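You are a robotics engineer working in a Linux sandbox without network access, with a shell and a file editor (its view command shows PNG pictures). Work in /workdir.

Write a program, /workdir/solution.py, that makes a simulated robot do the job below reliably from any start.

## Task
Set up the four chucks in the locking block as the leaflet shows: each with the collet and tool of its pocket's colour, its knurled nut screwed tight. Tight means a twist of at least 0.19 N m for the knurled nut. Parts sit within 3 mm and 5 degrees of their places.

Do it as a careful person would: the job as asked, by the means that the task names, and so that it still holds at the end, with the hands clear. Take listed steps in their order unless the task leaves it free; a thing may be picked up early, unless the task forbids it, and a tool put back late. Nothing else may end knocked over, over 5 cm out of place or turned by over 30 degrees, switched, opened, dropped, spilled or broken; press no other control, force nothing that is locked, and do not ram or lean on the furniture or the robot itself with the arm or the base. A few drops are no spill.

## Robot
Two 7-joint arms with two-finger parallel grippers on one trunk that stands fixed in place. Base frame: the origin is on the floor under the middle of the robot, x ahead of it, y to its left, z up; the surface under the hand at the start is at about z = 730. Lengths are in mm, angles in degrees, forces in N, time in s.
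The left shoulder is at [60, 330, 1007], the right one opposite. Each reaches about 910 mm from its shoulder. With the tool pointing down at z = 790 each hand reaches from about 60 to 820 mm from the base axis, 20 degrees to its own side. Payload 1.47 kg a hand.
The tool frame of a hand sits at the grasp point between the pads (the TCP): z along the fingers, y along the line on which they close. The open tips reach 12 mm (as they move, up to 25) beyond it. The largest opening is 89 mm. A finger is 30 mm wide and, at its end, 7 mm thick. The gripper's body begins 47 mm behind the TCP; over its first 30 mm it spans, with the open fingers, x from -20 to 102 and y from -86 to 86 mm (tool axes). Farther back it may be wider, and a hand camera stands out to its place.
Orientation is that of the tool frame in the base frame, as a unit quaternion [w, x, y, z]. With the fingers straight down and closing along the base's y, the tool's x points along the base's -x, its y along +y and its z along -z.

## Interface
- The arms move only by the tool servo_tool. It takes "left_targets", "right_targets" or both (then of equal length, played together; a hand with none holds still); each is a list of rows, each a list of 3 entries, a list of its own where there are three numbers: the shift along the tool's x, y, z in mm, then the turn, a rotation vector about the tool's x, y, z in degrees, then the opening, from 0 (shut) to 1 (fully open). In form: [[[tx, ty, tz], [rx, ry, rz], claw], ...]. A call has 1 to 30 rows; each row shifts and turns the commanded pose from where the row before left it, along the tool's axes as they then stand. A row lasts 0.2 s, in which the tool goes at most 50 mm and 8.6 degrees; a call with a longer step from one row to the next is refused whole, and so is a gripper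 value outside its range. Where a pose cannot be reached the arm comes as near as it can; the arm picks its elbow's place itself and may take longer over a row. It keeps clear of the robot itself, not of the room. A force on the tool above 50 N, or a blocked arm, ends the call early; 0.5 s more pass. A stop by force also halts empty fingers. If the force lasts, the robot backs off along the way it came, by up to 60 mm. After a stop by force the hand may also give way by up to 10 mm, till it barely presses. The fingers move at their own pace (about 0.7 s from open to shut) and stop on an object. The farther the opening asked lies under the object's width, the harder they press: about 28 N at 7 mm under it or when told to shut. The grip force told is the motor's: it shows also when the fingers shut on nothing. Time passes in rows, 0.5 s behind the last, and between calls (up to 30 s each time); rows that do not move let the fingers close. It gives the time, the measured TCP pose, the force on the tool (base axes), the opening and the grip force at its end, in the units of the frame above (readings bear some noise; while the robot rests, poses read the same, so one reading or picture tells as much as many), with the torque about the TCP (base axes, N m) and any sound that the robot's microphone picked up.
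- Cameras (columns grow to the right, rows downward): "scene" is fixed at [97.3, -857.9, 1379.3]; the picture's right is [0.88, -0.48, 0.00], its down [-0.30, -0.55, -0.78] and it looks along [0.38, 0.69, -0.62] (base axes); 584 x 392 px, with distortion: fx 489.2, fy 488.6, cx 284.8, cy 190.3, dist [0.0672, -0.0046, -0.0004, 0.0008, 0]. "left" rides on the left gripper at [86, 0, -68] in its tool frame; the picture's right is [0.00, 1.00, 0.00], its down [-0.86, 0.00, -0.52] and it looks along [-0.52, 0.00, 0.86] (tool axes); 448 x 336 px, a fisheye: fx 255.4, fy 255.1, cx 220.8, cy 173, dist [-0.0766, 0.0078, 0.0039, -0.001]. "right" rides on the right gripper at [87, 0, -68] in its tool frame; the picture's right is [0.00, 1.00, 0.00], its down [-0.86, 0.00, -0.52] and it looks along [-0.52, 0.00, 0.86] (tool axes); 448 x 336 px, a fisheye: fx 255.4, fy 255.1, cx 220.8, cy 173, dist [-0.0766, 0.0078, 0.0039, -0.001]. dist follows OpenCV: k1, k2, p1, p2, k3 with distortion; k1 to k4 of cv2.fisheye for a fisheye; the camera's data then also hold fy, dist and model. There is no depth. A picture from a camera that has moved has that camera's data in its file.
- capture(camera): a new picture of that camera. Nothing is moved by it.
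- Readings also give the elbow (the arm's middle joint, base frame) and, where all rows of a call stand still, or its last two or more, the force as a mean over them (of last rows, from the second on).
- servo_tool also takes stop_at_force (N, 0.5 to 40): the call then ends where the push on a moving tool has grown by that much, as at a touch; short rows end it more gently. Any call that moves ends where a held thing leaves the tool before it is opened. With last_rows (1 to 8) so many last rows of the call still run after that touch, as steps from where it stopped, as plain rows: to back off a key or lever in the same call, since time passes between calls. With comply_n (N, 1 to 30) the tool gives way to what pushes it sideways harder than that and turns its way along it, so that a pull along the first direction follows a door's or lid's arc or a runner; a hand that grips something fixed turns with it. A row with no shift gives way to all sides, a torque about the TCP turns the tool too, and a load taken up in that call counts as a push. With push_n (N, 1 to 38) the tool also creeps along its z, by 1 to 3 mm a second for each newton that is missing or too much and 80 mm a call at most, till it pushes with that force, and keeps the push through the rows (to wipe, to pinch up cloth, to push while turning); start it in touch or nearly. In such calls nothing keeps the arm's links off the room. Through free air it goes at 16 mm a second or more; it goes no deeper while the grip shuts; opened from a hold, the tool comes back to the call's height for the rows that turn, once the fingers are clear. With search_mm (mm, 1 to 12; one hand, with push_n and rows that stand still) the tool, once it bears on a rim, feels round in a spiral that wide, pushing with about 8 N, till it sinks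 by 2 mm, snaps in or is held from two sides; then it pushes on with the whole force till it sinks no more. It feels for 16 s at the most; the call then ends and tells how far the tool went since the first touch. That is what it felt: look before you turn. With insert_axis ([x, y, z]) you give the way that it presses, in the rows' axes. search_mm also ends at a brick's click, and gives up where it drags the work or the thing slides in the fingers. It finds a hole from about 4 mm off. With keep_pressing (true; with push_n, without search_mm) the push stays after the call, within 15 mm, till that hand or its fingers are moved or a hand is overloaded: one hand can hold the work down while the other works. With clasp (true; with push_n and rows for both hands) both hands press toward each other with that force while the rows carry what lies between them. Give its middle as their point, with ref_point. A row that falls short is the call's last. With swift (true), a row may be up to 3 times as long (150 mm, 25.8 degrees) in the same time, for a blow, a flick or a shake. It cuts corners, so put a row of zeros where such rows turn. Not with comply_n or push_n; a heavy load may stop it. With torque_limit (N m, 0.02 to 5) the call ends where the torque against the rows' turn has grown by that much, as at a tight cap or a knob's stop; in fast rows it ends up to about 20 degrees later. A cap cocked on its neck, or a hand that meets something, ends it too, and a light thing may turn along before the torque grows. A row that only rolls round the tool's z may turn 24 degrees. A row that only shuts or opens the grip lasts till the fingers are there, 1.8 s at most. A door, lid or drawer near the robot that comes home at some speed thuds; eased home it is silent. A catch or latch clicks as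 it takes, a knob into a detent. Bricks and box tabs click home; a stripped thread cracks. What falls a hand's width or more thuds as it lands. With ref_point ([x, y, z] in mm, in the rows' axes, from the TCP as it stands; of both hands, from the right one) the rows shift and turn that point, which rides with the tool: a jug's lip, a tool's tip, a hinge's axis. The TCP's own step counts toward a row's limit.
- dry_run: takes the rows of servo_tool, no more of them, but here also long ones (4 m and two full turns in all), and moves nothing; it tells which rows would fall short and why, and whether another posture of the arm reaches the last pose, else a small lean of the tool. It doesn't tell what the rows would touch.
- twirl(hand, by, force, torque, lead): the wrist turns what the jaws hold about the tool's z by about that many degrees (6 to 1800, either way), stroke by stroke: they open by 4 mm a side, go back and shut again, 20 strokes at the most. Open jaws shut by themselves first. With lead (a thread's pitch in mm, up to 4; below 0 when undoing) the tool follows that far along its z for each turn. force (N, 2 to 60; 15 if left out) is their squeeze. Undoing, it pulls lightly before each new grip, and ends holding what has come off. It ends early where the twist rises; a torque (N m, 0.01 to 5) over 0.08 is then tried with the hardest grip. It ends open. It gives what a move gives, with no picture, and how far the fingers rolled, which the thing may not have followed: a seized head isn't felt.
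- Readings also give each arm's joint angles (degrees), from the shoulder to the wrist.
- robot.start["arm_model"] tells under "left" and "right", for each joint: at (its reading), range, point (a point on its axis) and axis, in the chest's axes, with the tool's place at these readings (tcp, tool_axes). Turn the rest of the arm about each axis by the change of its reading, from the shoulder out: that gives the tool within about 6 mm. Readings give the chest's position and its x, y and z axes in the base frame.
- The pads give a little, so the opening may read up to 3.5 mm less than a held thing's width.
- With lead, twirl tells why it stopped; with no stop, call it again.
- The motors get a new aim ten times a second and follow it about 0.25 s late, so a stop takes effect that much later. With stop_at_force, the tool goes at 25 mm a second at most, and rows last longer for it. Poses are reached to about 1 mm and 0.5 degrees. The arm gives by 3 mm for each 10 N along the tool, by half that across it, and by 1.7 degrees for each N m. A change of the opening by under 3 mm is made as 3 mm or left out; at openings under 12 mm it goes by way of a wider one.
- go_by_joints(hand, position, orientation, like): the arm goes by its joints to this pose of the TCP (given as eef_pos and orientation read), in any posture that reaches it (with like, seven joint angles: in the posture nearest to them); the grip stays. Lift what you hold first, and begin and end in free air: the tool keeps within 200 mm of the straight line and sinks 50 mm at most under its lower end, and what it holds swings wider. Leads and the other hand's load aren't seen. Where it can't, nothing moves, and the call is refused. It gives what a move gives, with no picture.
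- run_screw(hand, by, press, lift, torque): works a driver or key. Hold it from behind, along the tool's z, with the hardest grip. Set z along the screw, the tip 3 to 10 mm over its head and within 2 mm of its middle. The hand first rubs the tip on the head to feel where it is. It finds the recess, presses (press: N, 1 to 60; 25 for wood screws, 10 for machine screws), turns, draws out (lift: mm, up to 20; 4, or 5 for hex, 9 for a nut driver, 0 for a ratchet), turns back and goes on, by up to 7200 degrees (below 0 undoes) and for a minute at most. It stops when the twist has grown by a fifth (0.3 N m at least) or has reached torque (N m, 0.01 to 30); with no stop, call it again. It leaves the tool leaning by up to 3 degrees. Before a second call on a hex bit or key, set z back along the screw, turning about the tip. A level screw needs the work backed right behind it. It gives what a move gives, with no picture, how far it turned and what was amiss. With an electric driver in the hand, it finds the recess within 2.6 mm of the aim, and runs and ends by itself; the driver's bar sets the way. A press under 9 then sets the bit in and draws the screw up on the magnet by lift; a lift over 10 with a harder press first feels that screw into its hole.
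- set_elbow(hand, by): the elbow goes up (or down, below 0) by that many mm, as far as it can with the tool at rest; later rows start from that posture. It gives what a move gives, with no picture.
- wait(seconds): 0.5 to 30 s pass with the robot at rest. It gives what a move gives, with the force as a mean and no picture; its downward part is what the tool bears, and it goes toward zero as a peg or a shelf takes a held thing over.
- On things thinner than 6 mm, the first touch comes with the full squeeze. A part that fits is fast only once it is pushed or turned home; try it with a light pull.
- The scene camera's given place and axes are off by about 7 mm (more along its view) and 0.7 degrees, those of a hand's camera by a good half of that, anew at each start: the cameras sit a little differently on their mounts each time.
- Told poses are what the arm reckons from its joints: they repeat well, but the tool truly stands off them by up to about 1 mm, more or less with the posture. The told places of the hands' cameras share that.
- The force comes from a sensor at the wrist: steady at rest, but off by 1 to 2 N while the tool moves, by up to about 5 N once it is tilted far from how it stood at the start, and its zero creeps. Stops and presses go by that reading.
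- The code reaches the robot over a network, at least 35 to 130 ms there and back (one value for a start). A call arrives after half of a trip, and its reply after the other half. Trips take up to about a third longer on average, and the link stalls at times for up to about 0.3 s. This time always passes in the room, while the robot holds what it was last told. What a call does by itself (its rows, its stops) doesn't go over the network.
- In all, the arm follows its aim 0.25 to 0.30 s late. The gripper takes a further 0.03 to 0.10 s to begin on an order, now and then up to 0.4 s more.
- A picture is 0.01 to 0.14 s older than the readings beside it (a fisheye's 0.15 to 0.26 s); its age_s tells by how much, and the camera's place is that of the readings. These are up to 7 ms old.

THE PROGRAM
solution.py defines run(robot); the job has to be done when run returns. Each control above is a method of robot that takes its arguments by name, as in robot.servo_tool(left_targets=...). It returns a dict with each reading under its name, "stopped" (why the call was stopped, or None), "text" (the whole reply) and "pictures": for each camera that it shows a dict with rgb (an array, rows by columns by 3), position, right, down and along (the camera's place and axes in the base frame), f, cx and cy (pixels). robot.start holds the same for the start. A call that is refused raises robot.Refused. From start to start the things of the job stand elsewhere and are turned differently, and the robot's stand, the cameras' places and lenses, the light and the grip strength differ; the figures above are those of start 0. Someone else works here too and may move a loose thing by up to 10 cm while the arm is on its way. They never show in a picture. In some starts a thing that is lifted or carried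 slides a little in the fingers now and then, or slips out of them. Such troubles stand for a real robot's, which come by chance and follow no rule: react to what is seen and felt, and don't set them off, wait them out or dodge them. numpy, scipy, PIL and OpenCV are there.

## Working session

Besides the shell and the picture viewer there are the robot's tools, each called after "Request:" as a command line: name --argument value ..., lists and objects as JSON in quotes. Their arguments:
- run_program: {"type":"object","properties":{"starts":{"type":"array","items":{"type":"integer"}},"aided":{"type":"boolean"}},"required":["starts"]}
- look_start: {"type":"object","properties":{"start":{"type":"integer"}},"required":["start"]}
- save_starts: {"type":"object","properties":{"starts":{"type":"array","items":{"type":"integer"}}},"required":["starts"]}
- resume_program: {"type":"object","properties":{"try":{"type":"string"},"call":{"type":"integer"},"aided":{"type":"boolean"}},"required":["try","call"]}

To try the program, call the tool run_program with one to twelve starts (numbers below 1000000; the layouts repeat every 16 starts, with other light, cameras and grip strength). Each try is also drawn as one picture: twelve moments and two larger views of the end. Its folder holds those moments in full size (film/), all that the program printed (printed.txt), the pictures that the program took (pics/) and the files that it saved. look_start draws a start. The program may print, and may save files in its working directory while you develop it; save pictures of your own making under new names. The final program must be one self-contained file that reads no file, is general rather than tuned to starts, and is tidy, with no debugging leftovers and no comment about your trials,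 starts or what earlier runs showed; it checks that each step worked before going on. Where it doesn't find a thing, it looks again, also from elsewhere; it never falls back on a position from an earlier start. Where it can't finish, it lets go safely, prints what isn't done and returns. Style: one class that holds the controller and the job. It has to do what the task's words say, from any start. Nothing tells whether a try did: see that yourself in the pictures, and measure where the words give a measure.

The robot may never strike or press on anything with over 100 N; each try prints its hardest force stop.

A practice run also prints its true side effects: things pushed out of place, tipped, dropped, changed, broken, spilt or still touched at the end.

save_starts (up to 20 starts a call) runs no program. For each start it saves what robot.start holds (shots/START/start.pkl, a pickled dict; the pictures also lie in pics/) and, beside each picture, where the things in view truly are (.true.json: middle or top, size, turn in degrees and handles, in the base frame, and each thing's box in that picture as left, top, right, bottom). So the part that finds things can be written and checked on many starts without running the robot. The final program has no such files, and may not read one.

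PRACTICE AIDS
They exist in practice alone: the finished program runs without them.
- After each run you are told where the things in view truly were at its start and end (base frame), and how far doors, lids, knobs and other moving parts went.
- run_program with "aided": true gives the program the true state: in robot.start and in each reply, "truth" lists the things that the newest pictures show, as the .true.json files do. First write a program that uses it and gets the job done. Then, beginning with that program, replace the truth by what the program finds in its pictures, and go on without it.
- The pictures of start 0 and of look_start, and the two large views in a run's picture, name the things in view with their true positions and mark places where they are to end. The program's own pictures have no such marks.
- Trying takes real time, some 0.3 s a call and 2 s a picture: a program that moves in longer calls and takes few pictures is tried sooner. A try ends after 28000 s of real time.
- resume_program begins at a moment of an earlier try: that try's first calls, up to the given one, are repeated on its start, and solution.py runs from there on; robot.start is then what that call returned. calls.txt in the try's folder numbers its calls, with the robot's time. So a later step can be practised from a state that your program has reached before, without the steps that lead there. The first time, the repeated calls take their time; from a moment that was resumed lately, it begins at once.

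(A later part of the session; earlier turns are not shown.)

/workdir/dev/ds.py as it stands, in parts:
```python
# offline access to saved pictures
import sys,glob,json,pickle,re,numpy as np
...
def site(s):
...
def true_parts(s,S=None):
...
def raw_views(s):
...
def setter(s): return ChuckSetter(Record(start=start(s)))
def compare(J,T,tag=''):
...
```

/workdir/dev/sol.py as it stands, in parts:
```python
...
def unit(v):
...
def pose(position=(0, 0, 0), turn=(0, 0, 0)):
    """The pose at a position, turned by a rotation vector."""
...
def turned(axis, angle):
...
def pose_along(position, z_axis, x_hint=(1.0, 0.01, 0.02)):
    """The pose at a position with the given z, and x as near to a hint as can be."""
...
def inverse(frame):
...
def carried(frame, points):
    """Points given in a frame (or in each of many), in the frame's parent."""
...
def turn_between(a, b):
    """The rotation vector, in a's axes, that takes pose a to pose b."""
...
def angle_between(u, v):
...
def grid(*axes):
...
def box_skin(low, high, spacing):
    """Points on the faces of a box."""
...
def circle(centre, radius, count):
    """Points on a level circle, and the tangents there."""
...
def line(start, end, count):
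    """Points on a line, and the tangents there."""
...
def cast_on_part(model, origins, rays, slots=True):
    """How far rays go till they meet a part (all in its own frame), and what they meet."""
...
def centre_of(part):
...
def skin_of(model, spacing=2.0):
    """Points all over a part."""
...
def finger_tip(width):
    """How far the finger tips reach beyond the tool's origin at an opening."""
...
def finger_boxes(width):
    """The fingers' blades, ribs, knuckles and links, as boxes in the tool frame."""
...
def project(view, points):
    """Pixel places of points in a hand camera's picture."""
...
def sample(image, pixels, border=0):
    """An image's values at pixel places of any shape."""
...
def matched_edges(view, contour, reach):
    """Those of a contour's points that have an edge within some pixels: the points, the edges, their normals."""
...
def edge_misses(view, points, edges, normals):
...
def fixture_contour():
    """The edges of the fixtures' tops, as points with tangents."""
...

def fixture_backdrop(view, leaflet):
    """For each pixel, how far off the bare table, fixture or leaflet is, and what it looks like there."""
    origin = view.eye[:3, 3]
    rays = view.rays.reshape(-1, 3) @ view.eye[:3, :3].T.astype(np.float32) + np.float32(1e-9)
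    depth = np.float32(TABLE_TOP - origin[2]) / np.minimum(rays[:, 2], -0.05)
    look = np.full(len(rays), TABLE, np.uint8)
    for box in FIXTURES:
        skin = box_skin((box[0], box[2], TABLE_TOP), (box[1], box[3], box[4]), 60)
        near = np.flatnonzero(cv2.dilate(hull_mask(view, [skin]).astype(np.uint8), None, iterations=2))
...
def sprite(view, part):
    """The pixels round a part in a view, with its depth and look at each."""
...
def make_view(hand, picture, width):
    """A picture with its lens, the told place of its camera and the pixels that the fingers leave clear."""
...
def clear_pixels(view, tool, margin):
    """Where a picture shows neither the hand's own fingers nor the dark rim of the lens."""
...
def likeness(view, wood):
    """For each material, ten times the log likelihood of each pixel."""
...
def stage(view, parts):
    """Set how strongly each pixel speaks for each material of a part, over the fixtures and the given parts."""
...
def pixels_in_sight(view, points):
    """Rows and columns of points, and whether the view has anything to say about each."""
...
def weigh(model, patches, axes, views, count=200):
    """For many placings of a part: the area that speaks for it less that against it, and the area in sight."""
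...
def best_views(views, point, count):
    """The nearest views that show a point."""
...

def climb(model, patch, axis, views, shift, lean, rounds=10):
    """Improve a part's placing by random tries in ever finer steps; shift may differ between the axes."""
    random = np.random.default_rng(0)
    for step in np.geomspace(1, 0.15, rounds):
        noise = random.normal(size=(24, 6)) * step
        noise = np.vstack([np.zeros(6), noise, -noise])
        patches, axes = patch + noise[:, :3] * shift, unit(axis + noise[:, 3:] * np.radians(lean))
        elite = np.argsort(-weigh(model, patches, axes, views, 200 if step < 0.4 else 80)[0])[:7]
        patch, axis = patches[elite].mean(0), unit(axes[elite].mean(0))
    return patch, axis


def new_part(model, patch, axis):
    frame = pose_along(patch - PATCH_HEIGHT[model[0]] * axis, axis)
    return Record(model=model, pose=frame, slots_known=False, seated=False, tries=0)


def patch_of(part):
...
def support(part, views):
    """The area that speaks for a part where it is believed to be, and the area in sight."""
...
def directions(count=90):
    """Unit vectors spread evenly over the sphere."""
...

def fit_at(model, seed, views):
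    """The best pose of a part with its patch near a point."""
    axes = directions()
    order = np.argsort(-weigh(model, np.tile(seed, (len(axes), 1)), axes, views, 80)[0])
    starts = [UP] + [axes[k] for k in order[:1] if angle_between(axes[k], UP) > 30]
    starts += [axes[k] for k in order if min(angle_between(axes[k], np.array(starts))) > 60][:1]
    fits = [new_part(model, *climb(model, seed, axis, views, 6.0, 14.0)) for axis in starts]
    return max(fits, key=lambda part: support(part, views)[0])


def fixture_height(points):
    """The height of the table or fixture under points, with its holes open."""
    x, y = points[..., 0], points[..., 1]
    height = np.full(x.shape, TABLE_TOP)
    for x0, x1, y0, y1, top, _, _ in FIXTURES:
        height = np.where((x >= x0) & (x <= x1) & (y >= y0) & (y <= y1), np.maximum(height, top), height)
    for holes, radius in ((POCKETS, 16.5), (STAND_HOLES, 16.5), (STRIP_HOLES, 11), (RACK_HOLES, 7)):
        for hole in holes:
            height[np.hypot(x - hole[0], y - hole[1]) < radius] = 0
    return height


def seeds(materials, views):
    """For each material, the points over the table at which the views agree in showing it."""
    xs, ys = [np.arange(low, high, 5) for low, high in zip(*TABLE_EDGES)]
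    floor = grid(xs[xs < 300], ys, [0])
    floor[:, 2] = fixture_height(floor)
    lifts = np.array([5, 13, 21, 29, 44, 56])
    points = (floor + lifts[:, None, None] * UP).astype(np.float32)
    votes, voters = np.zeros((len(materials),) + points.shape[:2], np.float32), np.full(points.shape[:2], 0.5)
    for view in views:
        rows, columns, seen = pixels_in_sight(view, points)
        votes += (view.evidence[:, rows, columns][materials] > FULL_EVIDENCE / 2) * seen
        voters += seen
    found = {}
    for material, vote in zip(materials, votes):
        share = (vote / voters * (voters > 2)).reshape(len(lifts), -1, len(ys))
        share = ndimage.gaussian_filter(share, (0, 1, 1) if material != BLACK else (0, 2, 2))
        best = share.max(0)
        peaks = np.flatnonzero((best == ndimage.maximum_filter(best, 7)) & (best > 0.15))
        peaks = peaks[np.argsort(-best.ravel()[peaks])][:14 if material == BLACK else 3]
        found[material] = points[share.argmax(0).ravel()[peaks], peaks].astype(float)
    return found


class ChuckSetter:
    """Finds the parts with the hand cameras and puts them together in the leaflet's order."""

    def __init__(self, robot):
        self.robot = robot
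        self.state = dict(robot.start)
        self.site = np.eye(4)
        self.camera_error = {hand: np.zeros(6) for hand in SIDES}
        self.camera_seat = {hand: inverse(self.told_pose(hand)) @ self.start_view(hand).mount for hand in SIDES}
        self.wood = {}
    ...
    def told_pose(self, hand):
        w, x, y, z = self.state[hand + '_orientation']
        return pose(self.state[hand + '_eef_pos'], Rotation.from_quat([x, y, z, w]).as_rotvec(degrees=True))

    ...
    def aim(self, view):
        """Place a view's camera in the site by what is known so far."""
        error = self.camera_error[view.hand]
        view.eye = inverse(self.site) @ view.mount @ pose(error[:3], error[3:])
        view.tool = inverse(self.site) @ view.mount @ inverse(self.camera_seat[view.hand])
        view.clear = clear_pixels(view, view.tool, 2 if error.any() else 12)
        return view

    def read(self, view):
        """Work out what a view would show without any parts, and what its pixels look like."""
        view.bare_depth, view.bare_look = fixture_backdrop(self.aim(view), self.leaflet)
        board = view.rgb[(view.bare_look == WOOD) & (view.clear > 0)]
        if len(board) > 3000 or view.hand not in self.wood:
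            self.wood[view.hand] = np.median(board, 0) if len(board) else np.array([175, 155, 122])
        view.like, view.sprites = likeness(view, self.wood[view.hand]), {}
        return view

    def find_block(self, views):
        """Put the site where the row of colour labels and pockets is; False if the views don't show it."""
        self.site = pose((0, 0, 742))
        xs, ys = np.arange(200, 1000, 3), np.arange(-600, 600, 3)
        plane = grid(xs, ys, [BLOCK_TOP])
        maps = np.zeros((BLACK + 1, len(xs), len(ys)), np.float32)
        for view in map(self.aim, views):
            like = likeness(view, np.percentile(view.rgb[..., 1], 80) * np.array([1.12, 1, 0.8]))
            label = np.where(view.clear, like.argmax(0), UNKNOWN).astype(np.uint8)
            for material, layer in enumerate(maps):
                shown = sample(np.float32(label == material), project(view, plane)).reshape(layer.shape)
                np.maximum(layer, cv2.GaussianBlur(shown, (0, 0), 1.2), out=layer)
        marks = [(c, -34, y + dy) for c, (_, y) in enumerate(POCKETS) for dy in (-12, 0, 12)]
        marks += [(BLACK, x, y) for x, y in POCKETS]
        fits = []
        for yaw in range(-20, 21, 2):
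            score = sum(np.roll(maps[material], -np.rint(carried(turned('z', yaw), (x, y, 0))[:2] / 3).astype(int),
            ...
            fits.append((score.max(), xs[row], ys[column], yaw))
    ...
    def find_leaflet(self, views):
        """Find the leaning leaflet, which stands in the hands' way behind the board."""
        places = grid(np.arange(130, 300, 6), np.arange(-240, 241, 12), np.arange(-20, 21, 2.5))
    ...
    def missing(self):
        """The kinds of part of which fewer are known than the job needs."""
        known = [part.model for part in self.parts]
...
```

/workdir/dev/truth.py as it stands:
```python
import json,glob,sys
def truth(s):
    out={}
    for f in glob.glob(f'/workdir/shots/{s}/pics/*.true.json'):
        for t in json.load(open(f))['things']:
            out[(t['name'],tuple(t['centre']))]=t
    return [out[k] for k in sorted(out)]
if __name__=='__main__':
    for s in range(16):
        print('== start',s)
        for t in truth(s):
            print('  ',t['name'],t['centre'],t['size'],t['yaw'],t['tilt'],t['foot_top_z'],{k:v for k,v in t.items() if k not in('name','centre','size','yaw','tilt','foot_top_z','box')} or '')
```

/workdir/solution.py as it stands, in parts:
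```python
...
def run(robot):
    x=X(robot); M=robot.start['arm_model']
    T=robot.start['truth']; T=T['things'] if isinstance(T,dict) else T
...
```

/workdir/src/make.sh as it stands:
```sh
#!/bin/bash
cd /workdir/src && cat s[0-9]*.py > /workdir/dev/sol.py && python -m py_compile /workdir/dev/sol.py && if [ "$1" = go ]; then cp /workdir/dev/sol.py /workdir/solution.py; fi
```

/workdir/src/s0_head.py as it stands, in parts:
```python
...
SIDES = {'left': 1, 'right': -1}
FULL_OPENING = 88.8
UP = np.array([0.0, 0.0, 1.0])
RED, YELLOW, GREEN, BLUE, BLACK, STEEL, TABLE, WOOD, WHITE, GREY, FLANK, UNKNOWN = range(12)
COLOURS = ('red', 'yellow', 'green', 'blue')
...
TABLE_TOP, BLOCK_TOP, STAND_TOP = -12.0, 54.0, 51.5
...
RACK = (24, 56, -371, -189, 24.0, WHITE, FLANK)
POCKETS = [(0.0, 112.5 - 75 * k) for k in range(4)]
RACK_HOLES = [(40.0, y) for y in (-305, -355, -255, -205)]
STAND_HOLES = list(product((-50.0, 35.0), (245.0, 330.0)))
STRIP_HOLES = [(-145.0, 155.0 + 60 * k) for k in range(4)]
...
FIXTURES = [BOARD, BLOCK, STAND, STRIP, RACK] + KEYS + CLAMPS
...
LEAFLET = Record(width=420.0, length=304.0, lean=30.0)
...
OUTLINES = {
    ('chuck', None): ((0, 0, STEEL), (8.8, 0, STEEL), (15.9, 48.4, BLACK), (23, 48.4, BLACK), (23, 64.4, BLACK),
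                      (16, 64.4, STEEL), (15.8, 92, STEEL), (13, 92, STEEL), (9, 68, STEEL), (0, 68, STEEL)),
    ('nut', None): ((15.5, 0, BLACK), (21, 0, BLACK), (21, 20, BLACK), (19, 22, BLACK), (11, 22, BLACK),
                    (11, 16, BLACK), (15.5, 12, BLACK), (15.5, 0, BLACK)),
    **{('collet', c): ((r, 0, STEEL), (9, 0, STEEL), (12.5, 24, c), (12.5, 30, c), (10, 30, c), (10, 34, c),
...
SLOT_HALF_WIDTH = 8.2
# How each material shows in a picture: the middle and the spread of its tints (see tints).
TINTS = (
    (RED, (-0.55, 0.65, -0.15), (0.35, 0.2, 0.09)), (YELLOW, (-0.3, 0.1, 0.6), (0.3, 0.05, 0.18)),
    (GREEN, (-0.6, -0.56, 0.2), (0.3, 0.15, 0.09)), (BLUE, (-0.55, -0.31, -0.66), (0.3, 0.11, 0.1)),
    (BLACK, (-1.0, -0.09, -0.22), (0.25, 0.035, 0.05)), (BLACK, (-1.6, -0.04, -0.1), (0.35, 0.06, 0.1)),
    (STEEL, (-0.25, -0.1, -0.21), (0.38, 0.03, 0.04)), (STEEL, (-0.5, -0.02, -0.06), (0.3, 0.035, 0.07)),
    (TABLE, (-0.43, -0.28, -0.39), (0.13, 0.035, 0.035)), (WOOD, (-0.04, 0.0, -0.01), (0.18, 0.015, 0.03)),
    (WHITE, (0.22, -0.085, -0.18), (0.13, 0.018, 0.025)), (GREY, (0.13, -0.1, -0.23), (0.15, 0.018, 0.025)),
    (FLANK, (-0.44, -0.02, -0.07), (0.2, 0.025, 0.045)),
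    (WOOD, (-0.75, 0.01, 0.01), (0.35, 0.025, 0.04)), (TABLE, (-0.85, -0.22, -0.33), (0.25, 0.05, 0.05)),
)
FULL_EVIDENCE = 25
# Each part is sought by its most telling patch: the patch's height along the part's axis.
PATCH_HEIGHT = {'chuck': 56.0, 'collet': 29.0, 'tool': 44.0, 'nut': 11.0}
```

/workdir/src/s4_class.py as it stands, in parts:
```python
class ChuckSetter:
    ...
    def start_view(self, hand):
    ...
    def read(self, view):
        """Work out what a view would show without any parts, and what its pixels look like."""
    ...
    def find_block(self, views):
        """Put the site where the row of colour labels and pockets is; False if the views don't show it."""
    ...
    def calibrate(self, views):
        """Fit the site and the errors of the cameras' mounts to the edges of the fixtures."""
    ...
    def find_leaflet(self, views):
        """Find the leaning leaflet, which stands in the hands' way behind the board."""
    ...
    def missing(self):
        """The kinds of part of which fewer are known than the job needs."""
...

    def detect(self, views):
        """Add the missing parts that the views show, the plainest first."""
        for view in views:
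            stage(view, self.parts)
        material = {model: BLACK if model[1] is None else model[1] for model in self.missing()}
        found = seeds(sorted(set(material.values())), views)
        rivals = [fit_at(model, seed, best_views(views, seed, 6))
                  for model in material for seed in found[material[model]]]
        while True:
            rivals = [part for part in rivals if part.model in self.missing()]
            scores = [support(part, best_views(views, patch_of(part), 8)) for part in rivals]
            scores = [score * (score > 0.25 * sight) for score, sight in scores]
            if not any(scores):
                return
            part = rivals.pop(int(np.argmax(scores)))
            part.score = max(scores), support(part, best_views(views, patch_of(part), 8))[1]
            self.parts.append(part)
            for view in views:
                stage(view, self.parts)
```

```bash
cd /workdir/src; python - <<'E'
s=open('s0_head.py').read()
a=s.index("TINTS = ("); b=s.index("FULL_EVIDENCE")
s=s[:a]+'''TINTS = (
    (RED, (-0.6, 0.63, -0.14), (0.35, 0.2, 0.08)), (YELLOW, (-0.35, 0.1, 0.6), (0.33, 0.045, 0.2)),
    (GREEN, (-0.62, -0.55, 0.2), (0.33, 0.17, 0.09)), (BLUE, (-0.6, -0.3, -0.63), (0.33, 0.1, 0.11)),
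    (BLACK, (-1.4, -0.01, -0.06), (0.33, 0.03, 0.06)), (BLACK, (-1.3, -0.06, -0.17), (0.33, 0.025, 0.04)),
    (BLACK, (-0.92, -0.095, -0.235), (0.25, 0.022, 0.025)),
    (STEEL, (-0.5, -0.01, -0.03), (0.18, 0.025, 0.04)), (STEEL, (-0.45, -0.057, -0.136), (0.27, 0.025, 0.04)),
    (STEEL, (-0.25, -0.1, -0.21), (0.36, 0.022, 0.03)), (STEEL, (-0.6, -0.17, -0.28), (0.28, 0.045, 0.05)),
    (TABLE, (-0.43, -0.28, -0.39), (0.12, 0.028, 0.025)), (TABLE, (-0.75, -0.24, -0.34), (0.2, 0.04, 0.04)),
    (WOOD, (-0.03, 0.0, 0.0), (0.14, 0.012, 0.025)), (WOOD, (-0.5, 0.012, 0.02), (0.22, 0.018, 0.03)),
    (WHITE, (0.2, -0.08, -0.176), (0.14, 0.014, 0.02)), (GREY, (0.1, -0.1, -0.227), (0.17, 0.014, 0.02)),
    (FLANK, (-0.45, -0.026, -0.073), (0.2, 0.022, 0.04)),
)
'''+s[b:]
open('s0_head.py','w').write(s)
E
cat > s3_fine.py <<'E'


@lru_cache(None)
def rims_of(model, slots):
    """The circles at the corners of a part's outline, and the edges of a chuck's slots."""
    rims = np.vstack([circle(z * UP, r, int(2 * r) + 8) for r, z in sorted({v[:2] for v in OUTLINES[model]}) if r > 2])
    if model[0] != 'chuck' or not slots:
        return rims
    rims = rims[(np.hypot(rims[:, 0], rims[:, 1]) < 17) | (np.abs(rims[:, 1]) > SLOT_HALF_WIDTH)]
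    walls = [line((x * 15, y * SLOT_HALF_WIDTH, z), (x * 21, y * SLOT_HALF_WIDTH, z), 4)
             for x, y, z in product((1, -1), (1, -1), (48.4, 64.4))]
    walls += [line((x * 21.5, y * SLOT_HALF_WIDTH, z), (x * 21.5, y * SLOT_HALF_WIDTH, z + 5), 2)
              for x, y, z in product((1, -1), (1, -1), (48.4, 59.4))]
    return np.vstack([rims] + walls)


def contour_of(part, view):
    """The rims and flanks of a part that a view shows, as points with tangents in the site."""
    eye = (inverse(part.pose) @ view.eye)[:3, 3]
    pieces, outline = [rims_of(part.model, part.slots_known)], OUTLINES[part.model]
    for (r0, z0, _), (r1, z1, _) in zip(outline, outline[1:]):
        if z1 - z0 > 3:
            cosine = (r0 + (r1 - r0) / (z1 - z0) * (eye[2] - z0)) / (np.hypot(eye[0], eye[1]) + 1e-9)
            for side in (1, -1) if abs(cosine) < 1 else ():
                angle = np.arctan2(eye[1], eye[0]) + side * np.arccos(cosine)
                radial = np.array([np.cos(angle), np.sin(angle), 0])
                pieces.append(line(r0 * radial + z0 * UP, r1 * radial + z1 * UP, int((z1 - z0) / 3)))
    contour = np.vstack(pieces)
    if part.model[0] == 'chuck' and part.slots_known:
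        contour = contour[(np.abs(contour[:, 0]) < 21.6) | (np.abs(contour[:, 1]) > SLOT_HALF_WIDTH)]
    distance = np.linalg.norm(contour[:, :3] - eye, axis=1)
    shown = cast_on_part(part.model, eye, unit(contour[:, :3] - eye), part.slots_known)[0] > distance - 1.5
    contour = np.hstack([carried(part.pose, contour[:, :3]), contour[:, 3:] @ part.pose[:3, :3].T])
    rows, columns, _ = pixels_in_sight(view, contour[:, :3])
    return contour[shown & (view.clear[rows, columns] > 0) & (view.depth[rows, columns] > distance - 5)]


def moved(part, frame):
    return Record(**{**vars(part), 'pose': frame})


def polish(part, views, slack, axes=None, reaches=(4, 3, 2, 1.5)):
    """Fit a part's pose to the edges in views, and tell which share of its contour has an edge on it.

    Slack is how far the pose may be off: three shifts and three turns, in the given axes or the site's.
    """
    pivot = pose(patch_of(part))
    pivot[:3, :3] = np.eye(3) if axes is None else axes[:3, :3]
    first, slack = inverse(pivot) @ part.pose, np.array(slack, float)
    values, share = np.zeros(6), 0.0

    def change(values):
        return pivot @ pose(values[:3] * slack[:3], values[3:] * slack[3:])

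    for reach in reaches:
        contours = [contour_of(part, view) for view in views]
        matches = [(view, *matched_edges(view, contour, reach)) for view, contour in zip(views, contours) if len(contour)]
        if not matches:
            break
        back = inverse(change(values))

        def misses(values):
            shift = change(values) @ back
            return np.concatenate([edge_misses(view, carried(shift, points), *rest) for view, points, *rest in matches])

        miss = misses(values)
        slopes = np.column_stack([(misses(values + step) - miss) / 0.01 for step in np.eye(6) * 0.01])
        step = np.zeros(6)
        for _ in range(5):
            weights = 0.5 / (1 + ((miss + slopes @ step) / (0.3 * reach)) ** 2)
            step = -np.linalg.solve(slopes.T * weights @ slopes + np.eye(6), slopes.T * weights @ miss + values)
        values = values + step
        part = moved(part, change(values) @ first)
        share = np.sum(np.exp(-(miss + slopes @ step) ** 2)) / sum(map(len, contours))
    return part, share


def find_slots(part, views):
    """The chuck turned about its axis till the slots in its flange lie as the views show."""
    angles, score = np.arange(0, 180, 4), np.zeros(45)
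    for view in views:
        where, distance, look = sprite(view, Record(**{**vars(part), 'slots_known': False}))
        flange = tuple(index[(look == BLACK) & (distance < view.open_to[where])][::3] for index in where)
        black, steel = view.evidence[BLACK][flange], view.evidence[STEEL][flange]
        for k, angle in enumerate(angles):
            eye = inverse(part.pose @ turned('z', angle)) @ view.eye
            look = cast_on_part(part.model, eye[:3, 3], view.rays[flange] @ eye[:3, :3].T)[1]
            score[k] += black[look == BLACK].sum() + steel[look == STEEL].sum()
    smooth = ndimage.gaussian_filter1d(score, 1.0, mode='wrap')
    return Record(**{**vars(part), 'pose': part.pose @ turned('z', angles[smooth.argmax()]), 'slots_known': True})


def set_down(part, axis):
    """The part with the given axis, its patch where it was, lowered onto the fixtures."""
    frame = pose_along(patch_of(part) - PATCH_HEIGHT[part.model[0]] * axis, axis, part.pose[:3, 0] + 0.01 * part.pose[:3, 1])
    skin = carried(frame, skin_of(part.model) * (0.85, 0.85, 1))
    frame[2, 3] += np.max(fixture_height(skin) - skin[:, 2])
    return moved(part, frame)


def settle(part, views):
    """The pose near a part's rough one that fits the views best; one that stands upright is favoured."""
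    starts = [part]
    if part.model[0] == 'nut':
        axes = [-part.pose[:3, 2], -UP] + [carried(turned(a, t), UP) for a in 'xy' for t in (27, -27)]
        starts += [new_part(part.model, patch_of(part), axis) for axis in axes]
    fits = [polish(start, views, (4, 4, 4, 15, 15, 15)) for start in starts]
    standing = set_down(part, UP)
    if np.linalg.norm(patch_of(standing) - patch_of(part)) < 10:
        standing, share = polish(standing, views, (4, 4, 0.3, 0, 0, 0))
        fits.append((standing, share * 1.12))
    scores = [support(fit, views) for fit, _ in fits]
    best = np.argmax([share * (1 + score / (sight + 1)) for (_, share), (score, sight) in zip(fits, scores)])
    part = moved(part, fits[best][0].pose); part.dbg=[round(f[1],2) for f in fits],best
    return part
E
python - <<'E'
s=open('/workdir/src/s4_class.py').read()
a=s.index("    def detect(")
s=s[:a]+'''    def detect(self, views):
        """Add the missing parts that the views show, the plainest first."""
        count = None
        while self.missing() and count != len(self.parts):
            count = len(self.parts)
            for view in views:
                stage(view, self.parts)
            material = {model: BLACK if model[1] is None else model[1] for model in self.missing()}
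            found = seeds(sorted(set(material.values())), views)
            rivals = [fit_at(model, seed, best_views(views, seed, 6))
                      for model in material for seed in found[material[model]]]
            while self.adopt_best(rivals, views):
                pass

    def adopt_best(self, rivals, views):
        """Take on the rival that the views speak for most, if they do for any."""
        rivals[:] = [part for part in rivals if part.model in self.missing()]
        scores = [support(part, best_views(views, patch_of(part), 8)) for part in rivals]
        scores = [score * (score > 0.25 * sight) for score, sight in scores]
        if not any(scores):
            return False
        part = rivals.pop(int(np.argmax(scores)))
        part = settle(part, best_views(views, patch_of(part), 6))
        if part.model[0] == 'chuck':
            part = find_slots(part, best_views(views, patch_of(part), 4))
        part.score = support(part, best_views(views, patch_of(part), 8))
        self.parts.append(part)
        for view in best_views(views, patch_of(part), len(views)):
            stage(view, self.parts)
        return True
'''
open('/workdir/src/s4_class.py','w').write(s)
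E
./make.sh; cd ../dev; cat > t5.py <<'E'
from ds import *
import time
for s in map(int,sys.argv[1:]):
    t0=time.time(); J=setter(s); V0=[J.start_view(h) for h in SIDES]; ok=J.find_block(V0); e0=(inverse(site(s))@J.site)
    J.calibrate(V0); e1=(inverse(site(s))@J.site); t1=time.time()
    V=raw_views(s); J.calibrate(V); t2=time.time()
    for v in V: J.read(v)
    J.find_leaflet(V)
    for v in V: J.read(v)
    t3=time.time(); J.detect(V); t4=time.time()
    print(s,ok,e1[:3,3].round(1),J.site[:3,3].round(1),J.leaflet[:2,3],np.degrees(np.arctan2(-J.leaflet[0,1],J.leaflet[1,1])).round(1),np.diff([t0,t1,t2,t3,t4]).round(1))
    for r in compare(J,true_parts(s,J.site)):
        if isinstance(r,str): print('  ',r); continue
        t,p,e,tilt=r; spin=(np.degrees(np.arctan2(p.pose[1,0],p.pose[0,0])-np.arctan2(t.pose[1,0],t.pose[0,0]))+90)%180-90 if t.model[0]=='chuck' and t.tilt<2 else 0
        if np.abs(e).max()>2 or abs(tilt-t.tilt)>4 or abs(spin)>4 or p.score[0]/p.score[1]<0.33: print('  ',t.model,t.centre.round(),e.round(1),'tilt',t.tilt,tilt.round(),'spin',round(spin),np.round(p.score),round(p.score[0]/p.score[1],2),np.array(p.dbg[0]),p.dbg[1])
    pickle.dump((J.site,J.camera_error,J.leaflet,J.parts),open(f'det{s}.pkl','wb'))
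E
export OMP_NUM_THREADS=1; (python t5.py 0 1 2 3 4 5 6 7 > o0.txt 2>&1 & python t5.py 8 9 10 11 12 13 14 15 >o1.txt 2>&1; wait); cat o0.txt o1.txt
```

```text
0 True [ 4.4 -0.1 -5.1] [488.3 -69.5 742.8] [172.  48.] 5.0 [ 1.5  2.7 11.4 23.4]
   ('nut', None) [-168. -396.   10.] [ -5.2  -4.8 -16. ] tilt 0 13.0 spin 0 [ 407. 1122.] 0.36 [0.43 0.34 0.43 0.43 0.43 0.4  0.39] 0
1 True [ 3.5 -2.7 -4.8] [538.4 -70.4 744.5] [154.  48.] -0.0 [ 0.6  2.1 10.7 29.8]
   ('collet', 3) [ 97. 199.  15.] [-0.8 -0.3  2.2] tilt 0 0.0 spin 0 [392. 500.] 0.78 [0.55 0.61] 1
   ('chuck', None) [-200.  121.   32.] [-1.  -1.4  2.8] tilt 0 0.0 spin 74 [ 975. 1702.] 0.57 [0.49 0.56] 1
   ('chuck', None) [-158.  399.   44.] [-1.1 -0.4  2.5] tilt 0 0.0 spin -11 [1285. 1864.] 0.69 [0.6  0.68] 1
   ('chuck', None) [-89. -54.  44.] [-0.3  0.   2.4] tilt 0 0.0 spin 0 [1251. 2161.] 0.58 [0.56 0.61] 1
   ('tool', 2) [  40. -255.   37.] [ 0.1 -0.2  2.6] tilt 0 0.0 spin 0 [121. 289.] 0.42 [0.7  0.78] 1
   ('collet', 2) [ 79. 119.  15.] [-0.7 -0.4  2.3] tilt 0 0.0 spin 0 [440. 497.] 0.89 [0.57 0.64] 1
   ('nut', None) [-156. -356.    9.] [-0.1 -1.1  2.6] tilt 0 0.0 spin 0 [ 633. 1359.] 0.47 [0.57 0.46 0.47 0.58 0.43 0.54 0.54 0.62] 7
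   ('nut', None) [  -8. -226.    9.] [ 0.  -0.7  2.6] tilt 0 0.0 spin 0 [ 845. 1386.] 0.61 [0.36 0.42 0.37 0.51 0.44 0.39 0.53 0.59] 7
   ('nut', None) [  -4. -339.    9.] [ 0.9 -0.7  2.7] tilt 0 0.0 spin 0 [ 827. 1414.] 0.58 [0.55 0.43 0.42 0.54 0.47 0.42 0.45 0.61] 7
   ('nut', None) [ 138. -285.    6.] [ 0.4 -0.2  2.8] tilt 31 31.0 spin 0 [ 624. 1240.] 0.5 [0.43 0.46 0.32 0.32 0.34 0.5  0.35 0.33] 5
   ('tool', 1) [  40. -355.   45.] [ 0.6 -0.3  2.6] tilt 0 0.0 spin 0 [243. 365.] 0.67 [0.77 0.85] 1
   ('collet', 0) [-138.   28.   15.] [-0.9 -0.4  2.8] tilt 0 0.0 spin 0 [466. 595.] 0.78 [0.6  0.66] 1
   ('tool', 3) [  40. -205.   39.] [ 0.1 -0.1  2.4] tilt 0 0.0 spin 0 [197. 424.] 0.47 [0.57 0.65] 1
   ('tool', 0) [  40. -305.   44.] [ 0.4 -0.2  2.5] tilt 0 0.0 spin 0 [147. 239.] 0.62 [0.75 0.84] 1
   ('collet', 1) [-118.  105.   15.] [-1.  -0.5  2.9] tilt 0 0.0 spin 0 [363. 586.] 0.62 [0.68 0.76] 1
2 True [ 3.2 -4.3  3.2] [488.2 -19.7 741.5] [184.  60.] 10.0 [ 0.9  2.7 10.3 31.8]
   ('chuck', None) [-115.  414.   35.] [-0.6  0.9 -0.4] tilt 0 0.0 spin 77 [1544. 2087.] 0.74 [0.59 0.66] 1
   ('chuck', None) [120. 371.  47.] [-1.   0.  -0.3] tilt 0 0.0 spin -20 [1297. 2304.] 0.56 [0.61 0.68] 1
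3 True [-7.6 -8.3 10. ] [ 588.9 -120.   743.1] [178.   0.] -0.0 [ 0.9  2.   9.9 26.9]
4 True [  4.4   2.  -11. ] [489.1  29.5 741.9] [196. -36.] -7.5 [ 0.9  2.2  8.8 28.1]
5 True [ 1.2 -0.1 -6.2] [639.   79.6 743.6] [196.  48.] 2.5 [ 0.6  1.9 11.2 27.3]
   ('chuck', None) [-207.  394.   32.] [0.1 1.2 1.6] tilt 0 0.0 spin 4 [ 888. 1565.] 0.57 [0.62 0.7 ] 1
   ('chuck', None) [-184.  215.   44.] [0.1 0.4 1.8] tilt 0 0.0 spin -6 [1217. 1993.] 0.61 [0.61 0.67] 1
6 True [ 0.8 -3.2 -5.4] [ 539.1 -120.4  743.6] [208.  36.] -15.0 [ 0.9  2.2 11.7 29. ]
   ('nut', None) [ 137. -344.    6.] [ 1.  -0.5  0.6] tilt 31 43.0 spin 0 [ 608. 1132.] 0.54 [0.45 0.47 0.34 0.32 0.33 0.47 0.36] 1
7 True [-3.5 -3.2 -0.5] [639.1  31.1 742.1] [190. -24.] 7.5 [ 1.   3.1 11.5 31.7]
   ('chuck', None) [-50. 244.  49.] [0.3 2.5 0.3] tilt 0 0.0 spin -3 [ 941. 1506.] 0.62 [0.59 0.65] 1
   ('chuck', None) [ 67. 395.  46.] [-0.3  1.6  0.1] tilt 0 0.0 spin 5 [1145. 2154.] 0.53 [0.53 0.58] 1
/workdir/dev/t5.py:15: RuntimeWarning: invalid value encountered in scalar divide
  if np.abs(e).max()>2 or abs(tilt-t.tilt)>4 or abs(spin)>4 or p.score[0]/p.score[1]<0.33: print('  ',t.model,t.centre.round(),e.round(1),'tilt',t.tilt,tilt.round(),'spin',round(spin),np.round(p.score),round(p.score[0]/p.score[1],2),np.array(p.dbg[0]),p.dbg[1])
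8 True [-0.8 -0.5 -2.3] [488.6 -20.6 741.9] [184. -36.] -5.0 [ 1.4  2.3 11.8 23.8]
   ('chuck', None) [178. 488.   9.] [ 1.1  1.7 -2.8] tilt 74 73.0 spin 0 [ 916. 2642.] 0.35 [0.6] 0
9 True [-0.6 -2.1  1.9] [639.4 -70.2 743.7] [196.  48.] 2.5 [ 0.7  2.5 10.2 34.8]
   ('chuck', None) [119. 330.  44.] [ 1.2 -0.2  1.9] tilt 0 0.0 spin -12 [1343. 2260.] 0.59 [0.6  0.67] 1
10 True [ 3.8 -3.8 -7.2] [ 539.5 -120.5  742.8] [196.  12.] -5.0 [ 0.9  2.9  9.8 24.4]
   ('chuck', None) [ 87. 413.  33.] [ 1.9 -0.4  1. ] tilt 0 0.0 spin 73 [1467. 2196.] 0.67 [0.53 0.59] 1
   ('chuck', None) [116. 323.  45.] [ 1.9 -0.4  0.8] tilt 0 0.0 spin -85 [1342. 2301.] 0.58 [0.5  0.58] 1
   ('collet', 0) [ -8. 390.  16.] [ 2.1 -0.2  0.9] tilt 0 0.0 spin 0 [433. 524.] 0.83 [0.48 0.56] 1
11 True [-0.9 -4.9  5.5] [489.3  79.3 742.6] [172.  60.] -2.5 [ 0.9  2.  11.6 25.1]
   ('chuck', None) [-50. 331.  48.] [-0.8  0.4  0.7] tilt 0 0.0 spin 5 [ 552. 1313.] 0.42 [0.59 0.6 ] 1
    MISSED ('chuck', None) [-40. 412.  33.] tilt 0
   ('tool', 2) [  39. -254.   38.] [ 0.8 -0.8  0.7] tilt 0 0.0 spin 0 [ 81. 253.] 0.32 [0.69 0.76] 1
    EXTRA ('chuck', None) [-22. 414.  12.] [np.float64(1186.9530374737637), np.float64(2150.6877513437034)]
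12 True [ 3.8 -1.6 -8.4] [539.3 -70.2 743.9] [184. -84.] 7.5 [ 0.8  2.3 10.  27.9]
   ('chuck', None) [-207.  304.   32.] [-0.2  0.2  2. ] tilt 0 0.0 spin -2 [ 925. 1505.] 0.62 [0.41 0.52] 1
   ('chuck', None) [-126.  369.   44.] [ 0.4 -0.4  2. ] tilt 0 0.0 spin 2 [ 900. 1752.] 0.51 [0.58 0.64] 1
   ('chuck', None) [-81. 145.  44.] [ 0.9 -0.   2.1] tilt 0 0.0 spin 1 [1148. 2130.] 0.54 [0.57 0.64] 1
   ('chuck', None) [ 94. 160.  44.] [ 0.9 -0.3  2.1] tilt 0 0.0 spin 3 [1248. 2151.] 0.58 [0.56 0.63] 1
   ('collet', 2) [-147.   87.   15.] [ 0.7 -0.1  2.1] tilt 0 0.0 spin 0 [390. 544.] 0.72 [0.6  0.67] 1
   ('nut', None) [-174.  -46.    9.] [-0.2 -0.1  2.1] tilt 0 0.0 spin 0 [ 727. 1447.] 0.5 [0.33 0.32 0.37 0.49 0.42 0.45 0.41 0.55] 7
   ('tool', 1) [  40. -355.   45.] [-0.6 -0.1  2. ] tilt 0 0.0 spin 0 [256. 340.] 0.75 [0.77 0.87] 1
   ('collet', 0) [-215.  230.   -3.] [ 1.2 -0.4  2.4] tilt 82 80.0 spin 0 [641. 758.] 0.85 [0.54] 0
13 True [-1.8 -2.5  1.3] [588.8 -69.9 742.5] [184.  60.] 2.5 [ 0.8  1.9 11.7 32.8]
14 True [-4.2 -1.3  7.6] [488.8  29.6 744.1] [178.  36.] -0.0 [ 0.9  2.5 10.9 29.5]
   ('collet', 3) [-123.    2.   15.] [-0.2 -0.   2.2] tilt 0 0.0 spin 0 [365. 510.] 0.72 [0.63 0.7 ] 1
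   ('chuck', None) [-202.  194.   32.] [ 0.3 -0.1  2.1] tilt 0 0.0 spin -1 [ 934. 1746.] 0.53 [0.54 0.6 ] 1
   ('chuck', None) [-50. 330.  47.] [0.9 0.8 2.2] tilt 0 0.0 spin 5 [ 940. 1542.] 0.61 [0.55 0.59] 1
   ('chuck', None) [ 31. 182.  43.] [0.7 0.2 2.8] tilt 24 24.0 spin 0 [1422. 2072.] 0.69 [0.58 0.27] 0
   ('chuck', None) [ 69. 391.  44.] [ 0.4 -0.4  2.1] tilt 0 0.0 spin 5 [1130. 1861.] 0.61 [0.56 0.62] 1
   ('tool', 2) [  41. -255.   37.] [-0.4 -0.7  2.1] tilt 0 0.0 spin 0 [157. 287.] 0.55 [0.76 0.86] 1
   ('collet', 2) [-189.  385.   15.] [0.1 0.1 2.1] tilt 0 0.0 spin 0 [443. 555.] 0.8 [0.57 0.66] 1
   ('nut', None) [-141. -326.    9.] [-0.8 -0.5  2.2] tilt 0 0.0 spin 0 [ 684. 1333.] 0.51 [0.39 0.37 0.54 0.52 0.44 0.51 0.49 0.59] 7
   ('nut', None) [ -38. -411.    5.] [-0.4  0.5  2.5] tilt 26 29.0 spin 0 [ 782. 1405.] 0.56 [0.44 0.54 0.41 0.57 0.42 0.37 0.38 0.35] 3
   ('nut', None) [ 112. -412.    4.] [-0.6 -0.4  2.8] tilt 23 26.0 spin 0 [ 615. 1197.] 0.51 [0.54 0.49 0.36 0.54 0.39 0.36 0.38] 3
   ('tool', 1) [  41. -355.   45.] [-0.5 -0.9  2.2] tilt 0 0.0 spin 0 [320. 369.] 0.87 [0.83 0.92] 1
   ('collet', 0) [  8. 397.  15.] [ 0.4 -0.1  2.2] tilt 0 0.0 spin 0 [376. 475.] 0.79 [0.53 0.61] 1
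   ('collet', 1) [-139. -126.   15.] [-0.8 -0.1  2.1] tilt 0 0.0 spin 0 [370. 612.] 0.6 [0.65 0.72] 1
15 True [1.7 1.6 0.6] [ 638.6 -120.3  744.1] [178.   0.] -0.0 [ 1.   2.6  9.2 27.3]
   ('collet', 3) [-119.   86.   15.] [-0.6 -0.3  2.3] tilt 0 0.0 spin 0 [321. 498.] 0.64 [0.61 0.67] 1
   ('chuck', None) [-179.  220.   44.] [-0.8 -0.4  2.4] tilt 0 0.0 spin -1 [1288. 2080.] 0.62 [0.49 0.59] 1
   ('chuck', None) [-49. 245.  47.] [-0.2  0.9  2.2] tilt 0 0.0 spin -3 [ 792. 1397.] 0.57 [0.6  0.65] 1
   ('chuck', None) [108. 171.  44.] [-0.6  0.   2.3] tilt 0 0.0 spin 1 [1209. 2143.] 0.56 [0.55 0.62] 1
   ('chuck', None) [108. 251.  44.] [-0.8  0.1  2.2] tilt 0 0.0 spin -1 [1546. 2328.] 0.66 [0.52 0.59] 1
   ('tool', 2) [  40. -255.   37.] [ 0.4 -0.5  2.2] tilt 0 0.0 spin 0 [133. 314.] 0.42 [0.71 0.79] 1
   ('collet', 2) [ 56. 385.  15.] [-1.1 -0.2  2.1] tilt 0 0.0 spin 0 [254. 326.] 0.78 [0.42 0.54] 1
   ('nut', None) [-203.   76.    4.] [-0.3 -0.3  1.9] tilt 23 28.0 spin 0 [ 729. 1396.] 0.52 [0.49 0.37 0.32 0.36 0.33 0.36 0.49 0.37] 6
   ('nut', None) [-102.  -36.    9.] [-0.3 -0.6  2.1] tilt 0 0.0 spin 0 [ 726. 1320.] 0.55 [0.28 0.32 0.37 0.46 0.43 0.46 0.47 0.55] 7
   ('tool', 1) [  40. -355.   45.] [ 0.7 -0.4  2.1] tilt 0 0.0 spin 0 [282. 346.] 0.82 [0.78 0.87] 1
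   ('collet', 0) [-76.  53.  15.] [-0.4 -0.2  2.3] tilt 0 0.0 spin 0 [453. 606.] 0.75 [0.62 0.68] 1
   ('tool', 0) [  40. -305.   44.] [ 0.6 -0.4  2. ] tilt 0 0.0 spin 0 [195. 268.] 0.73 [0.75 0.83] 1
   ('collet', 1) [127. 346.  15.] [-1.   0.3  2.2] tilt 0 0.0 spin 0 [348. 565.] 0.62 [0.53 0.59] 1
```

```bash
cd /workdir/src; python - <<'E'
s=open('s0_head.py').read()
s+='''
# For each kind of part: where its lower end rests when it is in place, the stretch of it that the pads may
# hold, the heights at which they are aimed, and from how high over its seat it may be let go.
KINDS = {
    'chuck': Record(seat=6.0, zone=(66, 92), aims=(80, 85), drop=0.0),
    'collet': Record(seat=76.0, zone=(24, 30), aims=(28.5, 32), drop=12.0),
    'tool': Record(seat=76.0, zone=(46, 70), aims=(62,), drop=8.0),
    'nut': Record(seat=93.0, zone=(3, 20), aims=(16, 12), drop=2.0),
}
BODY_BOXES = [((-20, -55, -80), (20, 55, -47)), ((66, -23, -95), (106, 23, -50)), ((-39, -60, -150), (39, 60, -77)),
              ((30, -14, -165), (98, 14, -92)), ((-46, -46, -290), (46, 46, -150))]
MAP_CORNER, MAP_SHAPE, MAP_CELL = np.array([-420, -760]), (500, 760), 2.0
'''
open('s0_head.py','w').write(s)

s=open('s2_see.py').read()
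a=s.index("def fixture_height"); b=s.index("def seeds(")
s=s[:a]+s[b:]
a=s.index("def fixture_backdrop")
s=s[:a]+'''def map_cells(points):
    cells = ((points[..., :2] - MAP_CORNER) / MAP_CELL).astype(np.int32)
    return cells[..., 0].clip(0, MAP_SHAPE[0] - 1), cells[..., 1].clip(0, MAP_SHAPE[1] - 1)


@lru_cache(None)
def fixture_map():
    """The height of the table and the fixtures, with their holes open."""
    x, y = (MAP_CORNER + MAP_CELL * (grid(*map(np.arange, MAP_SHAPE)) + 0.5)).T
    height = np.full(len(x), TABLE_TOP, np.float32)
    for x0, x1, y0, y1, top, _, _ in FIXTURES:
        height[(x >= x0) & (x <= x1) & (y >= y0) & (y <= y1) & (height < top)] = top
    for holes, radius in ((POCKETS, 17.5), (STAND_HOLES, 17.5), (STRIP_HOLES, 12), (RACK_HOLES, 8)):
        for hole in holes:
            height[np.hypot(x - hole[0], y - hole[1]) < radius] = 0
    return height.reshape(MAP_SHAPE)


def height_over_fixtures(points):
    return (points[..., 2] - fixture_map()[map_cells(points)]).min(-1)


'''+s[a:]
s=s.replace("floor[:, 2] = fixture_height(floor)","floor[:, 2] = ndimage.grey_closing(fixture_map(), 21)[map_cells(floor)]")
a=s.index("        best = share.max(0)")
s=s[:a]+'''        peaks = np.flatnonzero((share == ndimage.maximum_filter(share, (3, 7, 7))) & (share > 0.15))
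        peaks = peaks[np.argsort(-share.ravel()[peaks])][:16 if material == BLACK else 3]
        found[material] = points.reshape(-1, 3)[peaks].astype(float)
    return found
'''
a=s.index("def climb("); b=s.index("def new_part")
s=s[:a]+'''def merit(model, patches, axes, views, count=200):
    """What speaks for many placings of a part, less a share for sinking into the fixtures or floating over them."""
    score, sight = weigh(model, patches, axes, views, count)
    side = unit(np.cross(axes, (1, 0.01, 0.02)))
    skin = skin_of(model, 8.0) * (0.9, 0.9, 1) - UP * PATCH_HEIGHT[model[0]]
    gap = height_over_fixtures(skin @ np.stack([side, np.cross(axes, side), axes], 1) + patches[:, None])
    return score - sight * np.minimum(0.02 * np.maximum(-2 - gap, 0) + 0.01 * np.maximum(gap - 4, 0), 0.3)


def climb(model, patch, axis, views, shift, lean, rounds=10):
    """Improve a part's placing by random tries in ever finer steps."""
    random = np.random.default_rng(0)
    for step in np.geomspace(1, 0.15, rounds):
        noise = random.normal(size=(24, 6)) * step
        noise = np.vstack([np.zeros(6), noise, -noise])
        patches, axes = patch + noise[:, :3] * shift, unit(axis + noise[:, 3:] * np.radians(lean))
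        elite = np.argsort(-merit(model, patches, axes, views, 200 if step < 0.3 else 80))[:7]
        patch, axis = patches[elite].mean(0), unit(axes[elite].mean(0))
    return patch, axis


'''+s[b:]
a=s.index("def fit_at("); b=s.index("def seeds(")
s=s[:a]+'''def fit_at(model, seed, views):
    """The best pose of a part with its patch near a point."""
    axes = directions()
    axes = axes[np.argsort(-merit(model, np.tile(seed, (len(axes), 1)), axes, views, 80))]
    fits = [climb(model, seed, UP, views, 7.0, 0.0)]
    fits += [climb(model, seed, axis, views, 6.0, 14.0) for axis in (axes[0], axes[angle_between(axes, axes[0]) > 60][0])]
    patches, axes = map(np.array, zip(*fits))
    best = np.argmax(merit(model, patches, axes, views) * (1.05, 1, 1))
    return new_part(model, patches[best], axes[best])


'''+s[b:]
s=s.replace("slots_known=False, seated=False, tries=0)","slots_known=False, seated=False)")
open('s2_see.py','w').write(s)

s=open('s3_fine.py').read()
s=s.replace("""    skin = carried(frame, skin_of(part.model) * (0.85, 0.85, 1))
    frame[2, 3] += np.max(fixture_height(skin) - skin[:, 2])
""","""    frame[2, 3] -= height_over_fixtures(carried(frame, skin_of(part.model) * (0.85, 0.85, 1)))
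""")
s=s.replace("""    part = moved(part, fits[best][0].pose); part.dbg=[round(f[1],2) for f in fits],best
    return part
""","""    return moved(part, fits[best][0].pose)


def with_slots(part, views):
    """A part as it is; a chuck with its slots found."""
    if part.model[0] != 'chuck':
        return part
    return polish(find_slots(part, views), views, (1, 1, 0.1, 0, 0, 4), part.pose, (2, 1.5))[0]


def is_standing(part):
    return angle_between(part.pose[:3, 2], UP) < 2
""")
open('s3_fine.py','w').write(s)
E
cat > s3_plan.py <<'E'


# ---------------------------------------------------------------------------------------------- room and reach

def raised(frame, by):
    return pose(UP * by) @ frame


def terrain(leaflet, parts):
    """Height maps of all that is on the table, widened for the fingers, for the hand's body and for the arm."""
    width = LEAFLET.width / 2 + 10 if leaflet is not None else 450
    leaflet = pose((150, 0, TABLE_TOP)) @ turned('y', LEAFLET.lean) if leaflet is None else leaflet
    clouds = [carried(leaflet, grid([-10, 0], np.arange(-width, width, 3), np.arange(0, LEAFLET.length, 3)))]
    cloud = np.vstack(clouds + [carried(part.pose, skin_of(part.model)) for part in parts])
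    height = fixture_map().copy()
    np.maximum.at(height, map_cells(cloud), cloud[:, 2])
    fine, wide, far = [cv2.dilate(height, cv2.getStructuringElement(shape, (size, size)))
                       for shape, size in ((cv2.MORPH_CROSS, 3), (cv2.MORPH_ELLIPSE, 11), (cv2.MORPH_RECT, 49))]
    return Record(fine=fine, wide=wide, far=far)


def room_over(height, frames, points):
    """For each of many poses, how far the points that it carries stay over a height map."""
    placed = carried(frames.astype(np.float32), points.astype(np.float32))
    return (placed[..., 2] - height[map_cells(placed)]).min(-1)


@lru_cache(None)
def finger_points(width):
    return np.vstack([box_skin(low, high, 5 if high[2] > finger_tip(width) - 10 else 8)
                      for low, high in finger_boxes(width)])


@lru_cache(None)
def body_points():
    return np.vstack([box_skin(low, high, 14 if high[2] > -100 else 24) for low, high in BODY_BOXES])


def hand_room(ground, frames, widths):
    """How far the hand could sink from each of many poses, at any of some openings."""
    fingers = np.vstack([finger_points(round(width)) for width in widths])
    return np.minimum(room_over(ground.fine, frames, fingers), room_over(ground.wide, frames, body_points()))


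def grip_width(model):
    zone = KINDS[model[0]].zone
    outline = np.array(OUTLINES[model])
    return 2 * outline[(outline[:, 1] >= zone[0] - 3) & (outline[:, 1] <= zone[1]), 0].max() \
        if model[0] != 'chuck' else 32.0


@lru_cache(None)
def grips(model):
    """The ways to hold a part, the best first: a cost, the hand's slant to the part's axis, its pose on the part."""
    kind, width = KINDS[model[0]], grip_width(model)
    tip, heights, skin = finger_tip(width), np.arange(*kind.zone) + 0.5, skin_of(model, 3.0)
    boxes = [np.sort(box, 0) for box in finger_boxes(width + 1.5) + BODY_BOXES]
    found = []
    for slant, aim, across, deep in product(range(-105, 106, 15), kind.aims, (0, -6, 6, -11, 11), (3, 6, 11)):
        frame = pose(UP * aim) @ turned('y', 180 + slant) @ pose((-across, 0, deep - tip))
        x, _, z = carried(inverse(frame), heights[:, None] * UP).T
        held = np.mean((np.abs(x) < 14) & (z < tip - 1.5) & (z > tip - 38))
        points = carried(inverse(frame), skin)
        if held < 0.2 or any(((points > low - (2, 0, 2)) & (points < high + (2, 0, 2))).all(1).any() for low, high in boxes):
            continue
        found.append((abs(slant) / 3 + 15 * (1 - held) + abs(across) * (0.3 if slant == 0 else 0.1) + deep / 50,
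                      slant, frame))
    return sorted(found, key=lambda grip: grip[0])


def arm_chain(model, joints):
    """For many postures: a point on each joint's axis, the axes, and the tool's pose, in the chest's frame."""
    turn, shift = np.tile(np.eye(3), (len(joints), 1, 1)), np.zeros((len(joints), 3))
    points, axes = [], []
    for axis, point, angles in zip(unit(model['axis']), np.array(model['point']), np.radians(joints - model['at']).T):
        points.append(turn @ point + shift)
        axes.append(turn @ axis)
        turn = turn @ Rotation.from_rotvec(angles[:, None] * axis).as_matrix()
        shift = points[-1] - turn @ point
    tools = np.tile(np.eye(4), (len(joints), 1, 1))
    tools[:, :3, :3], tools[:, :3, 3] = turn @ np.transpose(model['tool_axes']), turn @ np.array(model['tcp']) + shift
    return np.stack(points, 1), np.stack(axes, 1), tools


def arm_postures(model, side, goals, joints=None, rounds=30):
    """Postures with the elbow up for many tool poses in the chest's frame, and whether each gets there."""
    if joints is None:
        outward = goals[:, :3, 3] - 240 * goals[:, :3, 2] - model['point'][0]
        bearing, camera = [np.degrees(np.arctan2(v[:, 1], v[:, 0]))
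                           for v in (outward, goals[:, :3, 0] * -goals[:, 2:3, 2] + goals[:, :3, 2] * goals[:, 2:3, 0])]
        joints = np.tile([0.0, 10, 0, 100, 0, 60, 0], (len(goals), 1))
        joints[:, 0], joints[:, 6] = -side * bearing, (side * ((camera - bearing + 180) % 360 - 180)).clip(-150, 150)
    low, high = np.transpose(model['range'])
    for left in range(rounds, 0, -1):
        points, axes, tools = arm_chain(model, joints)
        twist = Rotation.from_matrix(goals[:, :3, :3] @ tools[:, :3, :3].transpose(0, 2, 1)).as_rotvec()
        error = np.hstack([(goals - tools)[:, :3, 3] / 300, twist])[..., None]
        rates = np.concatenate([np.cross(axes, tools[:, None, :3, 3] - points) / 300, axes], 2)
        wish = np.radians(joints * (0, 0, -0.5, 0, 0, 0, 0))[..., None] * (left > 8)
        jacobian = rates.transpose(0, 2, 1)
        step = (rates @ np.linalg.solve(jacobian @ rates + 1e-3 * np.eye(6), error - jacobian @ wish) + wish)[..., 0]
        step *= np.minimum(1, 0.4 / np.abs(step).max(1, keepdims=True).clip(1e-9))
        joints = (joints + np.degrees(step)).clip(low + (8, 8, 8, 30, 8, 8, 12), high - (8, 8, 8, 10, 8, 8, 12))
    return joints, np.linalg.norm(error[..., 0], axis=1) < 0.003


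def strain(joints):
    """A cost for postures that leave the arm little freedom."""
    return (np.maximum(np.abs(joints[:, 6]) - 100, 0) / 8 + np.abs(joints[:, 6]) / 90 + np.abs(joints[:, 4]) / 30
            + np.maximum(55 - joints[:, 3], 0) / 4 + np.maximum(joints[:, 3] - 150, 0) / 4 + np.abs(joints[:, 2]) / 10)
E
cat > s4_class.py <<'E'


class ChuckSetter:
    """Finds the parts with the hand cameras and puts them together in the leaflet's order."""

    def __init__(self, robot):
        self.robot = robot
        self.state = dict(robot.start)
        self.arms = robot.start['arm_model']
        self.chest = pose(self.state['chest position'])
        self.chest[:3, :3] = np.transpose(self.state['chest axes'])
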